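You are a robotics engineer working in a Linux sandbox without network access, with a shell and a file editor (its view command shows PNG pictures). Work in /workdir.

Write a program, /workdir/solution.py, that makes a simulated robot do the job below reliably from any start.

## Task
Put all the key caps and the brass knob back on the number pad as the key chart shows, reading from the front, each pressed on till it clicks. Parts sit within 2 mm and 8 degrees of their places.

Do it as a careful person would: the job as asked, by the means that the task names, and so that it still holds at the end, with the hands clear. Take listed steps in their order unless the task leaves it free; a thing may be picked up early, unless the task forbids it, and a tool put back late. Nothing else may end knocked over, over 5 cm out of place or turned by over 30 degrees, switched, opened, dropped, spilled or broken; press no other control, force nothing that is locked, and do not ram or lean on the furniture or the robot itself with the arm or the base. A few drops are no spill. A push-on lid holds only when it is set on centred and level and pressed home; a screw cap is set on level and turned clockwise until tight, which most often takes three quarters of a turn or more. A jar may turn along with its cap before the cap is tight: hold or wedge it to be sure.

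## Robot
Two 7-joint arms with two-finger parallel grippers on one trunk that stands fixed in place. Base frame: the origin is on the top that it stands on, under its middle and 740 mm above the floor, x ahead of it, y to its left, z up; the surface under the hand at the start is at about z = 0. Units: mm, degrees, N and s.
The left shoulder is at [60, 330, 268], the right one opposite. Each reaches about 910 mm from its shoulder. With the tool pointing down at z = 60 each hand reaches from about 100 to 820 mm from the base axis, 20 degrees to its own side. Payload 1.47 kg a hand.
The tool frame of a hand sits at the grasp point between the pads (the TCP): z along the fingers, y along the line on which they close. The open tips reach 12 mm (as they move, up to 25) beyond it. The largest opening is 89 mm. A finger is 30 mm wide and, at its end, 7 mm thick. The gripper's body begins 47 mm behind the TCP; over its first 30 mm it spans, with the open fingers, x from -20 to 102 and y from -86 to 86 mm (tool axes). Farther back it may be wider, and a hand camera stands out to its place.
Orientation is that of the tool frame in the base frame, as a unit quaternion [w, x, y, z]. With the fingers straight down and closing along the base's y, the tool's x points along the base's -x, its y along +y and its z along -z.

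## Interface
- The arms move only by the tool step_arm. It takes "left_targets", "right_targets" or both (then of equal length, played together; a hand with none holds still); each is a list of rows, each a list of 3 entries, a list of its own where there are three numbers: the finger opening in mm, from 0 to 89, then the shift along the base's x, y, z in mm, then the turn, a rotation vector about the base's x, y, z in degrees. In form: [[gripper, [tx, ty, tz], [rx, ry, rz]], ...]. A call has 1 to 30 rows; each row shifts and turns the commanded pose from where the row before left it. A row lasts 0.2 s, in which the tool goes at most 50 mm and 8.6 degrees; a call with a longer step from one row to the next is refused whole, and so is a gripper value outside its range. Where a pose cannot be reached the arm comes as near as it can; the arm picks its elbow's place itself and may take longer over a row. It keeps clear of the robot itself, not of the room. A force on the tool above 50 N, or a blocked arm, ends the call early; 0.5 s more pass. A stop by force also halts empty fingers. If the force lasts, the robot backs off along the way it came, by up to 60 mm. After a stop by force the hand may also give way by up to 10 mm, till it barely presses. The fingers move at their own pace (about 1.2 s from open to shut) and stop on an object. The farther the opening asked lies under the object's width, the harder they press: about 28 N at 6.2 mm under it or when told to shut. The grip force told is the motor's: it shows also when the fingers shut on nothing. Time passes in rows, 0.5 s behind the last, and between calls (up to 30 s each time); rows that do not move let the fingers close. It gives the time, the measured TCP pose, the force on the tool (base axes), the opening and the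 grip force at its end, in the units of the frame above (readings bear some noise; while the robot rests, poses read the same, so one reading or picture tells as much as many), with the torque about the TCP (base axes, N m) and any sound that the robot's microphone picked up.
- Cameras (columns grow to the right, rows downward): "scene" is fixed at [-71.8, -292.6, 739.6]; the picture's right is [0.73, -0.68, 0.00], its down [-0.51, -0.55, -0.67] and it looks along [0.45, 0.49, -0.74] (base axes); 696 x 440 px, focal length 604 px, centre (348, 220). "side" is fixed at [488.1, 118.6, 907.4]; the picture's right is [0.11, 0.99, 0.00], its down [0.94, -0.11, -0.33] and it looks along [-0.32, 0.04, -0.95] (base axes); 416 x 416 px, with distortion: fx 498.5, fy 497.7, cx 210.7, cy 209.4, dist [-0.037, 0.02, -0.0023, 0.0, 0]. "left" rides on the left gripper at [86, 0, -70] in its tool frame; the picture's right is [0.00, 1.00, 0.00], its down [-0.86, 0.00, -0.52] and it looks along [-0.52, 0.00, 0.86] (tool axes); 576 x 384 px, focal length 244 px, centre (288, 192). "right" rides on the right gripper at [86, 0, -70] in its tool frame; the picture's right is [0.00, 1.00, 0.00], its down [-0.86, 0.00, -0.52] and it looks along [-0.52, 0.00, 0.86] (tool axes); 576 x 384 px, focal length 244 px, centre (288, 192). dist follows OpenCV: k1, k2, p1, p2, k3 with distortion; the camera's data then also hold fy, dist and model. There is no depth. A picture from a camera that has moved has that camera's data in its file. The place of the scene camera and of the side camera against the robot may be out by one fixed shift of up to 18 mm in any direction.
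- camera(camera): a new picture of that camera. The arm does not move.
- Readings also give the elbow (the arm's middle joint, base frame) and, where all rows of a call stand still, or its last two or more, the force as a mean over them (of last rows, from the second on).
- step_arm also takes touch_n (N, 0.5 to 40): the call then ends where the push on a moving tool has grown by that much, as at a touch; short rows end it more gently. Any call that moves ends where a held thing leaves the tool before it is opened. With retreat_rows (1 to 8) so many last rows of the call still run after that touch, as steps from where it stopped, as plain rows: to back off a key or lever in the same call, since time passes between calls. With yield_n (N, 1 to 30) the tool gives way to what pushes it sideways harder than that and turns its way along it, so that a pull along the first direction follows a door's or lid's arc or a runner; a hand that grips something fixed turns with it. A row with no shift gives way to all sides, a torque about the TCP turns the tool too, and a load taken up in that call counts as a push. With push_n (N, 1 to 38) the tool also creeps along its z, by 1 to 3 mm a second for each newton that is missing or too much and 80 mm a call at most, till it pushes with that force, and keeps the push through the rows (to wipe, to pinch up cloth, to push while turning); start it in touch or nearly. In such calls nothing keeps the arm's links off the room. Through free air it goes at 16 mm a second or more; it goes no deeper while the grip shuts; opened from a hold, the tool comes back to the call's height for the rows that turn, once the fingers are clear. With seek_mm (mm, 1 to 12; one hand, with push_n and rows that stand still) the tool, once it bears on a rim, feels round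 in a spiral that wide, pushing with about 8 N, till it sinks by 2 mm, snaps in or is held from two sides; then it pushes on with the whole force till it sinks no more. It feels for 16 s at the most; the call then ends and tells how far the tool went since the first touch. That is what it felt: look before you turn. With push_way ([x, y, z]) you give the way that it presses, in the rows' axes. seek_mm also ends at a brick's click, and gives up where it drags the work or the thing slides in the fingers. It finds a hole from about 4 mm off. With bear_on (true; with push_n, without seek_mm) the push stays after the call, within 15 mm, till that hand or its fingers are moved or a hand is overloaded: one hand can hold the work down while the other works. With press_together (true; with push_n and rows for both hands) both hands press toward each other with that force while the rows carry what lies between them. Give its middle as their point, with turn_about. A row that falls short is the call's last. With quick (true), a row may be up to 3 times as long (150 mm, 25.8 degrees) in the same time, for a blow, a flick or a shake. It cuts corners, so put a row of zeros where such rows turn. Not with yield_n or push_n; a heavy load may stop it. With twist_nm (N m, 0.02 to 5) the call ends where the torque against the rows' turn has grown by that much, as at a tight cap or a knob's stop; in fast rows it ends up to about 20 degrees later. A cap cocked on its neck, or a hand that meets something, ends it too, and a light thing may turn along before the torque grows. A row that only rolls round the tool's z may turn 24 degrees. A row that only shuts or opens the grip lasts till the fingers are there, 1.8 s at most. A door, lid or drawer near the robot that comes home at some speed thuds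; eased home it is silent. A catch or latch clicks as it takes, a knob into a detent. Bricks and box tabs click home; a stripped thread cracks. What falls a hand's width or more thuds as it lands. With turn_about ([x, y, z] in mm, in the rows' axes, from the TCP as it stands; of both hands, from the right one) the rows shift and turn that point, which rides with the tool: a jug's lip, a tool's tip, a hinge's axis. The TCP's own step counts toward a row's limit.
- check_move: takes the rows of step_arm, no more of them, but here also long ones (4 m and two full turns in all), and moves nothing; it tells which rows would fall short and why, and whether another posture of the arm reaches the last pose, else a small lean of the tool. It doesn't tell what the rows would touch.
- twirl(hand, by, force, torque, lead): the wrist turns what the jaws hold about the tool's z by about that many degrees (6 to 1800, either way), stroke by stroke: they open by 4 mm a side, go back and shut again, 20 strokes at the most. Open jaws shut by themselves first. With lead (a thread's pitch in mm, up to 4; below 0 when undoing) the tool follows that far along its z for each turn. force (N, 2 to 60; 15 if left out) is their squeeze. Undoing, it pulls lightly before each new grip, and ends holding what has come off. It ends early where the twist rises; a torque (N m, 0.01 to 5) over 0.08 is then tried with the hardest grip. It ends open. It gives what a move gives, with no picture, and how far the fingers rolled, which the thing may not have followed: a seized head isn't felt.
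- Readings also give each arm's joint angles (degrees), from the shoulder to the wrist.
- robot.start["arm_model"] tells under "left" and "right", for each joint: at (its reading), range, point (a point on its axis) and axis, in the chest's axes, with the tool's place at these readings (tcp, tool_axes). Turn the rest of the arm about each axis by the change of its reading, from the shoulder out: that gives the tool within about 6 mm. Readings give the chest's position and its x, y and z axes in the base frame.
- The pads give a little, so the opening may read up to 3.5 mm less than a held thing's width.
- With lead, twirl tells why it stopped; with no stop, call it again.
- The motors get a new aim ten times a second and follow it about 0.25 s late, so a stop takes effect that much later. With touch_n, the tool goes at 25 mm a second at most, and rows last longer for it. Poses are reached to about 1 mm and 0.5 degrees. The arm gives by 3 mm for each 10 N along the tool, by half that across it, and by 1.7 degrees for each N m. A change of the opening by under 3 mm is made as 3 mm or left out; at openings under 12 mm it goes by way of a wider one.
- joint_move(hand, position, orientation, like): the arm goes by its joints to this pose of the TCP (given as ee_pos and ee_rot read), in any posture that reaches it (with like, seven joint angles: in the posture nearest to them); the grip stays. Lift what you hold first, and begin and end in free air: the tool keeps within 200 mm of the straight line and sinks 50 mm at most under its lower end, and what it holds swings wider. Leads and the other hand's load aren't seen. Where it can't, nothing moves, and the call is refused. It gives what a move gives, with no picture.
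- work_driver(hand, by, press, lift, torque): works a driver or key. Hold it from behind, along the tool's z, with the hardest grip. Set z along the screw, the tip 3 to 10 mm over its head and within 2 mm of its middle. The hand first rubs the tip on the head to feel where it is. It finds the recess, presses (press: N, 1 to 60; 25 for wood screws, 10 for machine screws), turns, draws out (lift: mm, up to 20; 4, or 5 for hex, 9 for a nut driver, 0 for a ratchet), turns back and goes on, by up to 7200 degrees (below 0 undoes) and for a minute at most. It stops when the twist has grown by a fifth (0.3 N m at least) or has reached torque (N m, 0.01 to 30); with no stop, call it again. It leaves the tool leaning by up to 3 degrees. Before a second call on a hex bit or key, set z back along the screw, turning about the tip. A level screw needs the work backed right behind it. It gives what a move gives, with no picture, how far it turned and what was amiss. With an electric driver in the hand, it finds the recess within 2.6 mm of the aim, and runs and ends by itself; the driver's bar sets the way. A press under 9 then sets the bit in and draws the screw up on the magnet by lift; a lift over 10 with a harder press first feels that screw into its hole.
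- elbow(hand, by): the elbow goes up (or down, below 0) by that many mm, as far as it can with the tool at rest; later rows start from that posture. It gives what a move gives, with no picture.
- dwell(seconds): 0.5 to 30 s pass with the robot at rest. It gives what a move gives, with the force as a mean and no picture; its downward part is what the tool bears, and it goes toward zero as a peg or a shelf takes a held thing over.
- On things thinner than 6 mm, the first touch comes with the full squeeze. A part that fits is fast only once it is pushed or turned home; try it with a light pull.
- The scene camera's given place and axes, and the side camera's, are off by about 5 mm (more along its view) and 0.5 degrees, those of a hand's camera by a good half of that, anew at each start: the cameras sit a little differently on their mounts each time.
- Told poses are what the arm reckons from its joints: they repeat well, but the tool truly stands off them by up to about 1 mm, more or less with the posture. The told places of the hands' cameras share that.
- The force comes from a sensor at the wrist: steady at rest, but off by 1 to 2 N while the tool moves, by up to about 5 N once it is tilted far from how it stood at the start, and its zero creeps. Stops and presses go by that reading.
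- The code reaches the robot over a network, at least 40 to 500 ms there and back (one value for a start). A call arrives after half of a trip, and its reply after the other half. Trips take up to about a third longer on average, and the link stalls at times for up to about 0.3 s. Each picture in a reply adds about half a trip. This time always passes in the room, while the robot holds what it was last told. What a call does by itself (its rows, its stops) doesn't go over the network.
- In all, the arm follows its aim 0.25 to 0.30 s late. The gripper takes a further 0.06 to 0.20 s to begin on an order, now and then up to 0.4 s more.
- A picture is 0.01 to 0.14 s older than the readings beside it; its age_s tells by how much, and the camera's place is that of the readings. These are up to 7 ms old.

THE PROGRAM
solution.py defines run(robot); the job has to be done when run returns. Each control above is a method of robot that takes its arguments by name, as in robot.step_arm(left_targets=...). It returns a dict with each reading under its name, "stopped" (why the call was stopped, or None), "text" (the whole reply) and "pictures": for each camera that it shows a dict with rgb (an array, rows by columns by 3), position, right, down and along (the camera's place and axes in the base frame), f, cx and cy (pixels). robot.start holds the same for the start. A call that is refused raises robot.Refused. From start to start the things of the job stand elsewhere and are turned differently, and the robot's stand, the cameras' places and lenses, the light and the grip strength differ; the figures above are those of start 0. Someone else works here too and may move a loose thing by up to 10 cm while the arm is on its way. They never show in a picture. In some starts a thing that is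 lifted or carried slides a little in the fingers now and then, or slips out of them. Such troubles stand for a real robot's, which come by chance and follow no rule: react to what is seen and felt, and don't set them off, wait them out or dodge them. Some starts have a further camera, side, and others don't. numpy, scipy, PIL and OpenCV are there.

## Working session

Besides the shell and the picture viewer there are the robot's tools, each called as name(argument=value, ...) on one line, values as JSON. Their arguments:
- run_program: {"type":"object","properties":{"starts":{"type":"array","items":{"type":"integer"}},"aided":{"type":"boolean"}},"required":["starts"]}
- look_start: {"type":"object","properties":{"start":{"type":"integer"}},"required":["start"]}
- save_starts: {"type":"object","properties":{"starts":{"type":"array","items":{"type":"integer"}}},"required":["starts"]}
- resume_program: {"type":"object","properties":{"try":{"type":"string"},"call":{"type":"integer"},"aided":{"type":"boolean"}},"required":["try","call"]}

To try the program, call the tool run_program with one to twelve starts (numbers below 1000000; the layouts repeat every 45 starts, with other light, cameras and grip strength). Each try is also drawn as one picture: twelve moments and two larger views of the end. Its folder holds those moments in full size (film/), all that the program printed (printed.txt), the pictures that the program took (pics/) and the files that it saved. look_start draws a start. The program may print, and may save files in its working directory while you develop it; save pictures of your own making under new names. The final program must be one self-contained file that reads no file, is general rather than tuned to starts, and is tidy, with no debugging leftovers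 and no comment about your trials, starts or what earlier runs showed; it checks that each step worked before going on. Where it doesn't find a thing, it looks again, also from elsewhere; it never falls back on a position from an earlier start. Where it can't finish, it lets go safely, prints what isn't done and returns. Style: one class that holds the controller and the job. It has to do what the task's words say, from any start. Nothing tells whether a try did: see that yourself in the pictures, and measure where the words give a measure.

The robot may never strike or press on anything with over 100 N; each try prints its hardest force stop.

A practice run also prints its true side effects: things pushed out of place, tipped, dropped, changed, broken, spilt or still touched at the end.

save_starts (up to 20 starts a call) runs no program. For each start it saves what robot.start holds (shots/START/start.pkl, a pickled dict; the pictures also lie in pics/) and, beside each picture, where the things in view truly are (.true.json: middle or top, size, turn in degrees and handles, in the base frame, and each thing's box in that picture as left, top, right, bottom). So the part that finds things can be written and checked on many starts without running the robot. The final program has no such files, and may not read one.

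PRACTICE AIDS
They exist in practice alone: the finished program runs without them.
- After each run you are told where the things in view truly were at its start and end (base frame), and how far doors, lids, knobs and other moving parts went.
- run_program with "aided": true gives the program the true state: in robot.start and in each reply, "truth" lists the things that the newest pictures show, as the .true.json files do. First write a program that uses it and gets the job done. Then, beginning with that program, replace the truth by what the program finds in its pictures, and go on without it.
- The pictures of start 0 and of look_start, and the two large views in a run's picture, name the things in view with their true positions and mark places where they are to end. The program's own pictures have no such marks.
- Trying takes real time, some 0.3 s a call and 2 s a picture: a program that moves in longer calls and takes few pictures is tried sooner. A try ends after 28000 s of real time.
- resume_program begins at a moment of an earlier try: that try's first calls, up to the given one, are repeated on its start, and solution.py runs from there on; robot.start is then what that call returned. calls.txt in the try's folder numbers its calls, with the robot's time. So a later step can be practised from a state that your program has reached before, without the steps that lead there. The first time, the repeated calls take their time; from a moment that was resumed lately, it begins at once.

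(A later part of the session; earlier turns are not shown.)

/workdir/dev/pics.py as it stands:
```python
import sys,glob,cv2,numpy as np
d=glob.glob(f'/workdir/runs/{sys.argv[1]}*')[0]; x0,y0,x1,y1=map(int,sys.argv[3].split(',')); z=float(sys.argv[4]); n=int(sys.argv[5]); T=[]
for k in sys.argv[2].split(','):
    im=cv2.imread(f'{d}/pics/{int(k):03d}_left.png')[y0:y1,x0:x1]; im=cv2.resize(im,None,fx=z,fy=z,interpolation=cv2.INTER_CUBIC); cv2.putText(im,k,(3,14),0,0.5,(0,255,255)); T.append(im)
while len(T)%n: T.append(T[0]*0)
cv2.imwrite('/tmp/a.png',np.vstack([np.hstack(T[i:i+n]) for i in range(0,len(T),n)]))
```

View /workdir/runs/039_start1025/film.png

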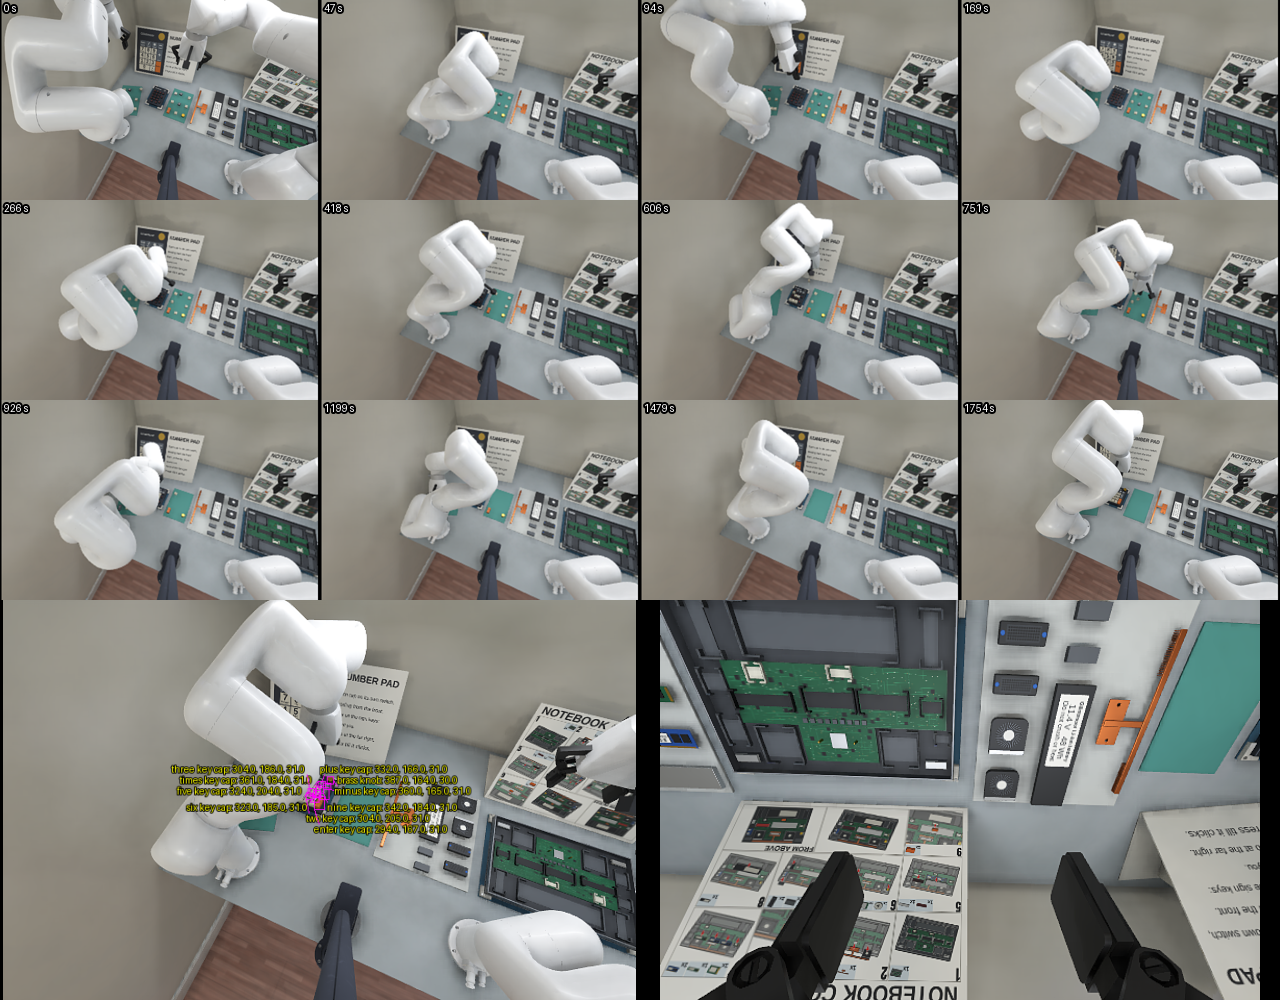

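```bash
cd /workdir && sed -n '/def fit_cap/,/def solid(self/p' dev/job.py; sed -n '/def off_mats/,/choosing a grip/p' dev/job.py; grep -n "^ORDER" -A3 dev/job.py; python dev/pics.py 039_start1030 67,70,87,665,673,678 0,0,576,384 0.75 3
```

```text
    def fit_cap(self, view, name, centre, yaw, reach=2.0, play=9):
        """Lays a cap's legend on the picture near a guess: likeness, middle of the top, yaw."""
        blur = max((0.25, 0.55, 0.9), key=lambda blur: self.match(
            view, view["grey"], self.pattern(name, 4, blur, -0.9), 4, centre, yaw, reach)[0])
        if play:
            rim = self.pattern(name, 4, blur, 0.8 if name in ("enter", "dot", "zero") else -0.4)
            yaws = yaw + np.arange(-play, play + 1, 3)
            scores = [self.match(view, view["grey"], rim, 4, centre, angle, reach)[0] for angle in yaws]
            yaw = yaws[0] + 3 * summit(scores, int(np.argmax(scores)))
        if name == "enter":
            return (*self.fit_shaded(view, name, centre, yaw, reach), yaw)
        return (*self.match(view, view["grey"], self.pattern(name, 4, blur, -0.9), 4, centre, yaw, reach), yaw)

    def fit_shaded(self, view, name, centre, yaw, reach):
        """Lays a cap's legend on a shaded part of the picture: likeness, middle of the top."""
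        patterns = [self.pattern(name, 4, blur, -0.9) for blur in (0.25, 0.55, 0.9)]
        if name in ("zero", "enter"):
            row, column = np.array(patterns[0].shape) // 2 - 26
            patterns = [pattern[row:row + 52, column:column + 52] for pattern in patterns]
        fits = (self.match(view, view["grey"], each, 4, centre, yaw, reach, correlate_shaded) for each in patterns)
        return max(fits, key=lambda fit: fit[0])

    def fit_knob(self, view, centre, reach):
        """Lays the far rim of the knob's top on the picture near a guess: likeness, middle of the top, yaw."""
        away = centre[:2] - view["position"][:2]
        yaw = np.degrees(np.arctan2(away[1], away[0]))
        red, green, blue = cv2.split(view["rgb"])
        brass = np.clip(np.minimum(red, 1.4 * green) - 1.25 * blue, 0, None) / (view["grey"] + 60)
        rows, columns = np.mgrid[-49.5:50, -9.5:50] / 4
        rim = 1 / (1 + np.exp((np.hypot(rows, columns) - TOPS[KNOB][0] / 2) / 0.35))
        ahead = np.r_[5 * heading(yaw), -KNOB_CHAMFER]
        score, place = self.match(view, brass, rim.astype(np.float32), 4, centre + ahead, yaw, reach)
        return score, place - ahead, 0.0

    def looks_like(self, view, name, centre, yaw):
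        patch = top_view(view, view["rgb"], centre, yaw, np.subtract(TOPS[name], 3), 1)
        return has_colour(np.median(patch, (0, 1), keepdims=True), name).all()

    def legend_guesses(self, view, centre, size):
        """Rough places and turns of whatever resembles a legend in a square around centre."""
        scale, guesses = 1.5, []
        rgb = cv2.GaussianBlur(view["rgb"], (0, 0), 0.6)
        for yaw in range(0, 90, 10):
            plan = top_view(view, rgb, centre, yaw, (size, size), scale)
            colours, plan = cv2.blur(plan, (15, 15)), plan.mean(2)
            for name in set(CHART) - {"enter"}:
                likely = has_colour(colours, name)
                for quarter in range(4):
                    pattern = np.rot90(self.pattern(name, scale, 0.7, 1.2 if name == "dot" else 0), quarter)
                    scores, (top, left) = correlate(plan, pattern), np.array(pattern.shape) // 2
                    scores *= likely[top:top + scores.shape[0], left:left + scores.shape[1]]
                    _, score, _, corner = cv2.minMaxLoc(scores)
                    right, down = (corner + np.array(pattern.shape[::-1]) / 2 - len(plan) / 2) / scale
                    place = centre + np.r_[right * heading(yaw) - down * heading(yaw + 90), 0]
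                    guesses.append((score, name, place, yaw + 90 * quarter))
        kept = []
        for score, name, place, yaw in sorted(guesses, key=lambda guess: -guess[0]):
            near = [guess for guess in kept if np.linalg.norm(guess[1] - place) < 6]
            known = any(other == name and abs(wrap(yaw - angle)) < 25 for other, _, angle in near)
            if score > 0.55 and len(near) < 6 and not known:
                kept.append((name, place, yaw))
        return kept

    def blobs(self, view, name, centre, size):
        """Middles and long axes of the things of a part's colour and about its size in a square around centre."""
        plan = top_view(view, cv2.GaussianBlur(view["rgb"], (0, 0), 0.7), centre, 0, (size, size), 2)
        mask = has_colour(plan, name).astype(np.uint8)
        blobs = []
        for contour in cv2.findContours(cv2.morphologyEx(mask, cv2.MORPH_OPEN, np.ones((7, 7))),
                                        cv2.RETR_EXTERNAL, cv2.CHAIN_APPROX_SIMPLE)[0]:
            moments = cv2.moments(contour)
            if 0.45 < moments["m00"] / 4 / np.prod(TOPS[name]) < 3:
                right, down = (np.array([moments["m10"], moments["m01"]]) / moments["m00"] + 0.5 - len(mask) / 2) / 2
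                axis = -np.degrees(np.arctan2(2 * moments["mu11"], moments["mu20"] - moments["mu02"])) / 2
                blobs.append((centre + (right, -down, 0), axis))
        return blobs

    def parts_in(self, view, spot, size):
        """The upright parts in a square around a spot on the desk, by name: likeness, middle of the top, yaw."""
        centre, fits = np.r_[spot, CAP_TOP], []
        for name, place, yaw in self.legend_guesses(view, centre, size):
            fits.append((*self.fit_cap(view, name, place, yaw), name))
        for (place, axis), side in product(self.blobs(view, "enter", centre - 6.3 * UP, size), (-90, 90)):
            fits.append((*self.fit_cap(view, "enter", place + 6.3 * UP, axis + side, 2.8, 15), "enter"))
        for place, _ in self.blobs(view, KNOB, np.r_[spot, KNOB_TOP], size):
            fits.append((*self.fit_knob(view, place, 7), KNOB))
        parts = {}
        for score, place, yaw, name in sorted(fits, key=lambda fit: -fit[0]):
            clear = score > LIKENESS[name] and in_sight(view, place, 22)
            taken = name in parts or any(np.linalg.norm(place - other) < 14 for _, other, _ in parts.values())
            if clear and not taken and self.looks_like(view, name, place, yaw):
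                parts[name] = score, place, yaw
        return parts

    # ---------------------------------------------------------------- parts that have fallen

    def solid(self, name):
    def off_mats(self, spot):
        """How far a spot lies outside the mats."""
        return -max(cv2.pointPolygonTest(mat, tuple(spot), True) for mat in self.mats)

    def spots_round_mats(self, margin):
        """A grid of spots on the mats and so many mm around them, on this side of the walls."""
        grid = self.pad[:2] + np.mgrid[-300:301:12, -420:421:12].reshape(2, -1).T
        grid = grid[np.all([grid @ normal[:2] < offset + 10 for normal, offset in self.walls], 0)]
        return grid[[self.off_mats(spot) < margin for spot in grid]]

    def note_parts(self, view, spot, size):
        """Takes note of the loose parts that the picture shows around a spot."""
        for name, (score, place, yaw) in self.parts_in(view, spot, size).items():
            if name in self.seated or self.is_over_pad(place):
                continue
            if self.off_mats(place[:2]) > 5:
                place = unproject(view, project(view, place[None]), place[2] - MAT_TOP)[0]
            rivals = [other for other, (_, there, _) in self.loose.items() if np.linalg.norm(there - place) < 14]
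            if size < 100 or all(self.loose[other][0] < score for other in rivals + [name] if other in self.loose):
                for other in rivals:
                    del self.loose[other]
                self.loose[name], self.last_seen[name] = (score, place, yaw), place

    def survey(self):
        """Looks over the mats till all parts are seen."""
        grid = self.spots_round_mats(12)
        points = np.c_[grid, np.full(len(grid), CAP_TOP)]
        unseen = np.ones(len(grid), bool)
        nearness = np.maximum(0, 1 - np.sum((grid[:, None] - grid) ** 2, 2) / 90 ** 2)
        while unseen.any() and len(self.loose) < len(ORDER):
            spot = grid[(nearness @ unseen).argmax()]
            away = np.linalg.norm(grid - spot, axis=1)
            shown = away < 0
            if self.face(spot):
                view = self.look()
                self.note_parts(view, spot, 250)
                shown = in_sight(view, points, 36) & (away < 110)
            else:
                self.look_round(spot)
            unseen[shown if unseen[shown].any() else away < 90] = False

    def look_round(self, spot):
        """Views of a spot from all sides; from nearer the pad where the arm has no room right over it."""
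        views, inward = [], self.pad[:2] - spot
        stands = spot, spot + inward / max(1, np.linalg.norm(inward) / 65)
        for yaw in self.random.uniform(0, 90) + np.arange(0, 360, 90):
            if any(self.face(stand, (yaw, yaw - 25, yaw + 25), beyond=8) for stand in stands):
                views.append(self.look())
                self.note_parts(views[-1], spot, 250)
        return views

    def examine(self, name, spot, *reaches):
        """Looks round a spot and fits a part's shape there, roughly and then closely: likeness, middle, axes."""
        views = self.look_round(spot)
        rough = max((self.fit_solid(views, name, spot, reach) for reach in reaches), key=lambda fit: fit[0])
        if rough[0] < 0:
            return rough
        return max(rough, self.fit_solid(views, name, rough[1][:2], 8), key=lambda fit: fit[0])

    def seek(self, name):
        """Looks for a part, upright or fallen, ever farther from where it was last: its middle and axes, or None."""
        self.loose = {other: (0.0, place, yaw) for other, (_, place, yaw) in self.loose.items() if other != name}
        self.fallen.pop(name, None)
        near, enough = self.last_seen.get(name, self.pad)[:2], 0.12 if name == KNOB else 0.2
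        spots = sorted(self.spots_round_mats(100), key=lambda spot: np.linalg.norm(spot - near) + self.off_mats(spot))
        spots.insert(0, near)
        best, pose = enough - 0.07, None
        while spots and best < enough:
            spot = spots[0]
            spots = [other for other in spots if np.linalg.norm(other - spot) > 115]
            score, centre, axes = self.examine(name, spot, 24, 50, 110)
            if score > enough - 0.08 and np.linalg.norm(centre[:2] - spot) > (35 if score > 0.35 else 12):
                score, centre, axes = self.examine(name, centre[:2], 10, 24)
            print("  ", name, "sought", spot.round(), round(score, 2), score > 0 and (centre.round(1).tolist(), axes[:, 2].round(2).tolist()), name in self.loose)
            if name in self.loose:
                _, place, yaw = self.loose[name]
                if score < enough or axes[2, 2] > 0.985 or np.linalg.norm(centre[:2] - place[:2]) > 12:
                    return place - self.height_of(name) / 2 * UP, turn("z", yaw)
                del self.loose[name]
            if score > enough or score > best and self.is_over_pad(centre):
                best, pose = score, (centre, axes)
        if pose:
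            self.last_seen[name], self.fallen[name] = pose[0], pose[0] + self.solid(name).corners @ pose[1].T
        return pose

    # ---------------------------------------------------------------- choosing a grip
82:ORDER = sorted(CHART, key=lambda name: (CHART[name][0] % 1, CHART[name][0] % 2)) + [KNOB]
83-
84-# Heights above the desk and of the parts, in mm.
85-MAT_TOP = 4.0
```

View /tmp/a.png

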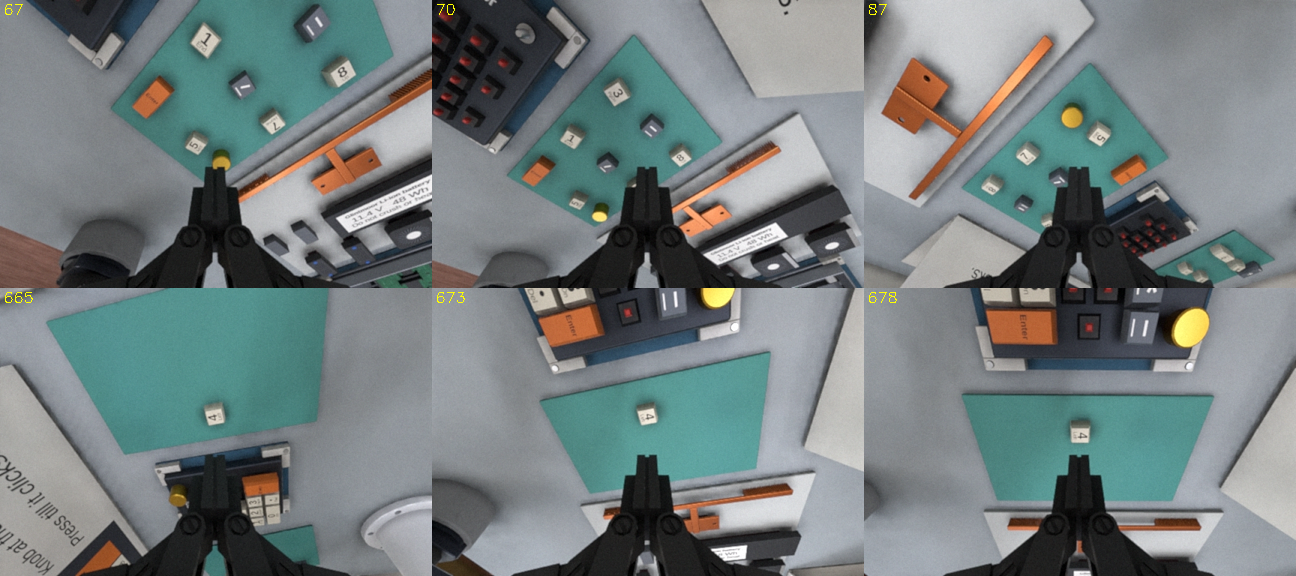

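```bash
cd /workdir && python dev/pics.py 039_start1030 237,251,253,257,267,275 168,90,408,290 1.7 3; sed -n 220,240p runs/039_start1030/calls.txt | tr '\n' ';'
```

```text
220 349.5 s camera;221 353.5 s joint_move;222 355.3 s joint_move;223 355.6 s camera;224 362.4 s joint_move;225 364.2 s joint_move;226 366.0 s joint_move;227 367.7 s joint_move;228 368.7 s step_arm;229 368.9 s camera;230 371.7 s step_arm;231 374.1 s step_arm;232 375.1 s step_arm;233 376.7 s step_arm;234 379.6 s step_arm;235 381.6 s step_arm;236 381.9 s camera;237 383.5 s step_arm;238 384.8 s joint_move;239 386.2 s joint_move;240 387.4 s joint_move;
```

View /tmp/a.png

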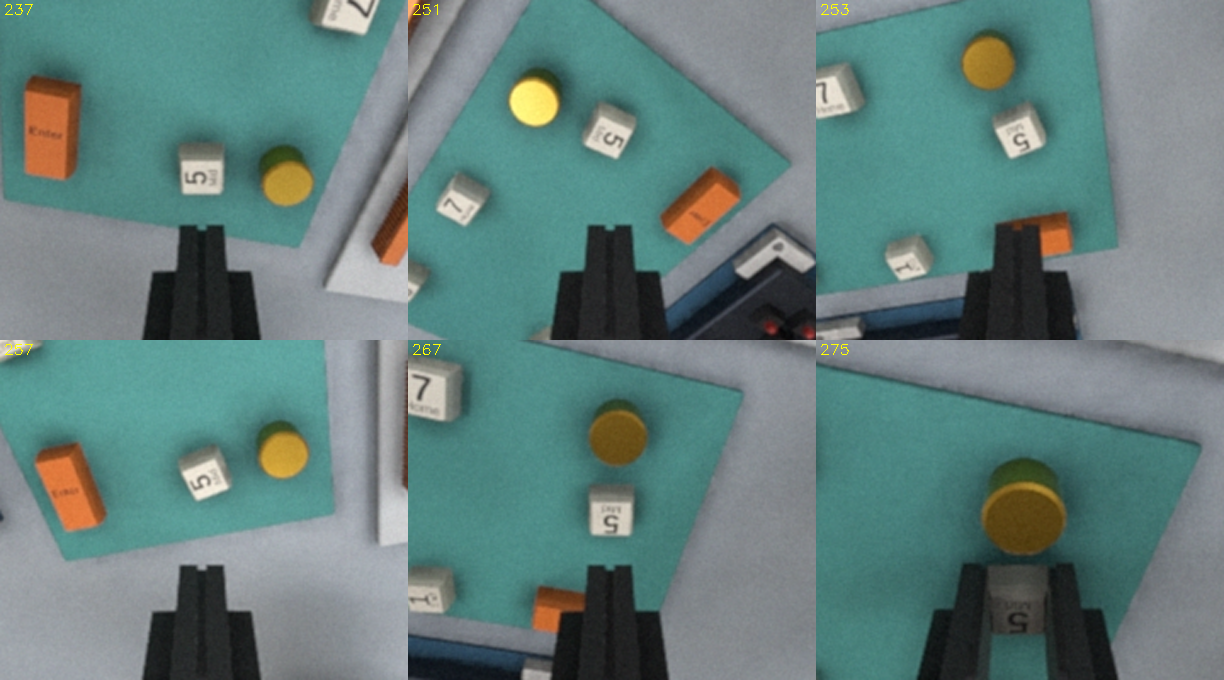

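```bash
cd /workdir && cmp solution.py dev/solution_v10.py && grep -nE "^\s*#" solution.py | cut -c1-140; awk 'length>120' solution.py | wc -l; grep -niE "trial|debug|earlier|start [0-9]|todo|hack" solution.py | cut -c1-100; sed -n '/^ORDER/,/^STAGE_TURNS/p' solution.py
```

```text
14:# The key chart: row from the back and column from the left of each key's switch.
23:# Places on the pad: x to its back, y to its left.
26:# Where a held part is tried on its stem, one after the other: mm along the tool's x and y.
30:# A part's top face: mm along its legend and across it. A cap's foot is larger by SKIRT.
34:# A part's colour: lowest and highest hue in degrees, lowest and highest saturation.
37:# A cap's shades of grey: its top, its legend and what surrounds the top.
40:# Least likeness to its pattern at which a part counts as seen.
44:# The caps' legends in the chart's order, one below the other, 14 mm square (plus: 32 mm high):
45:# 2.5 pixels a millimetre, ink from 0 to 7, packed with zlib.
81:# Every other row first: there the fingers have room, and these caps then guide those between them.
84:# Heights above the desk and of the parts, in mm.
90:# A held cap's legend shows so far below the top that the fingers felt.
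94:# The cost of letting a part go at a tilt: it settles upright, rolls on over its side, stays on it or ends upside down.
96:# Most force on a part that has not clicked yet, in N.
98:# Longest stage of a joint move, in mm. Short ones keep the arm on the planned way, and slow with a part in hand.
100:# Most that each joint turns in a stage, in degrees.
103:# The pad, its cradle and its switches as blocks: x and y on the pad, half length, half width, height.
108:# Outline of the arm, stretched upward, from the shoulder: link, radius, centre line.
118:# Outline of the hand in the tool frame: radius, centre; mirrored in y.
128:# To set a part on: the tool's turn against it, its offset along the fingers' width, and the tool's yaw at the pad.
130:# To move a part however it lies: the tool's yaw, lean and place, the openings to and at the grip, the lean to let go.
132:# A part's shape: corners, faces' normals, edges with the two faces at each, surface points with their faces and shades.
248:    # ---------------------------------------------------------------- readings
262:    # ---------------------------------------------------------------- arm model and planning
402:    # ---------------------------------------------------------------- motion
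505:    # ---------------------------------------------------------------- pictures
539:    # ---------------------------------------------------------------- the room
618:    # ---------------------------------------------------------------- finding the parts
744:    # ---------------------------------------------------------------- parts that have fallen
911:    # ---------------------------------------------------------------- the pad
1032:    # ---------------------------------------------------------------- searching
1118:    # ---------------------------------------------------------------- choosing a grip
1214:    # ---------------------------------------------------------------- handling a part
1478:    # ---------------------------------------------------------------- the job
0
ORDER = sorted(CHART, key=lambda name: (CHART[name][0] % 1, CHART[name][0] % 2)) + [KNOB]

# Heights above the desk and of the parts, in mm.
MAT_TOP = 4.0
CAP_HEIGHT, KNOB_HEIGHT, KNOB_CHAMFER = 12.0, 15.0, 2.0
CAP_TOP, KNOB_TOP = 16.0, 19.0
STEM_MIDDLE, STEM_TOP, SHAFT_TOP = 26.5, 29.3, 30.3
RESTING_TOP, SEATED_TOP = 38.1, 37.0
# A held cap's legend shows so far below the top that the fingers felt.
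LEGEND_DEPTH = 0.7
TRAVEL_Z = 105.0
TRAVEL_FLOOR = 58.0
# The cost of letting a part go at a tilt: it settles upright, rolls on over its side, stays on it or ends upside down.
TILT_COSTS = (0, 29, 40, 46, 75, 88, 121, 130), (0, 0.2, 0.9, 4, 4, 2.5, 2.6, 5)
# Most force on a part that has not clicked yet, in N.
HARDEST_PRESS = 39.0
# Longest stage of a joint move, in mm. Short ones keep the arm on the planned way, and slow with a part in hand.
STAGE, STAGE_LADEN = 170.0, 35.0
# Most that each joint turns in a stage, in degrees.
STAGE_TURNS = np.array([30, 30, 30, 30, 30, 30, 45])
```

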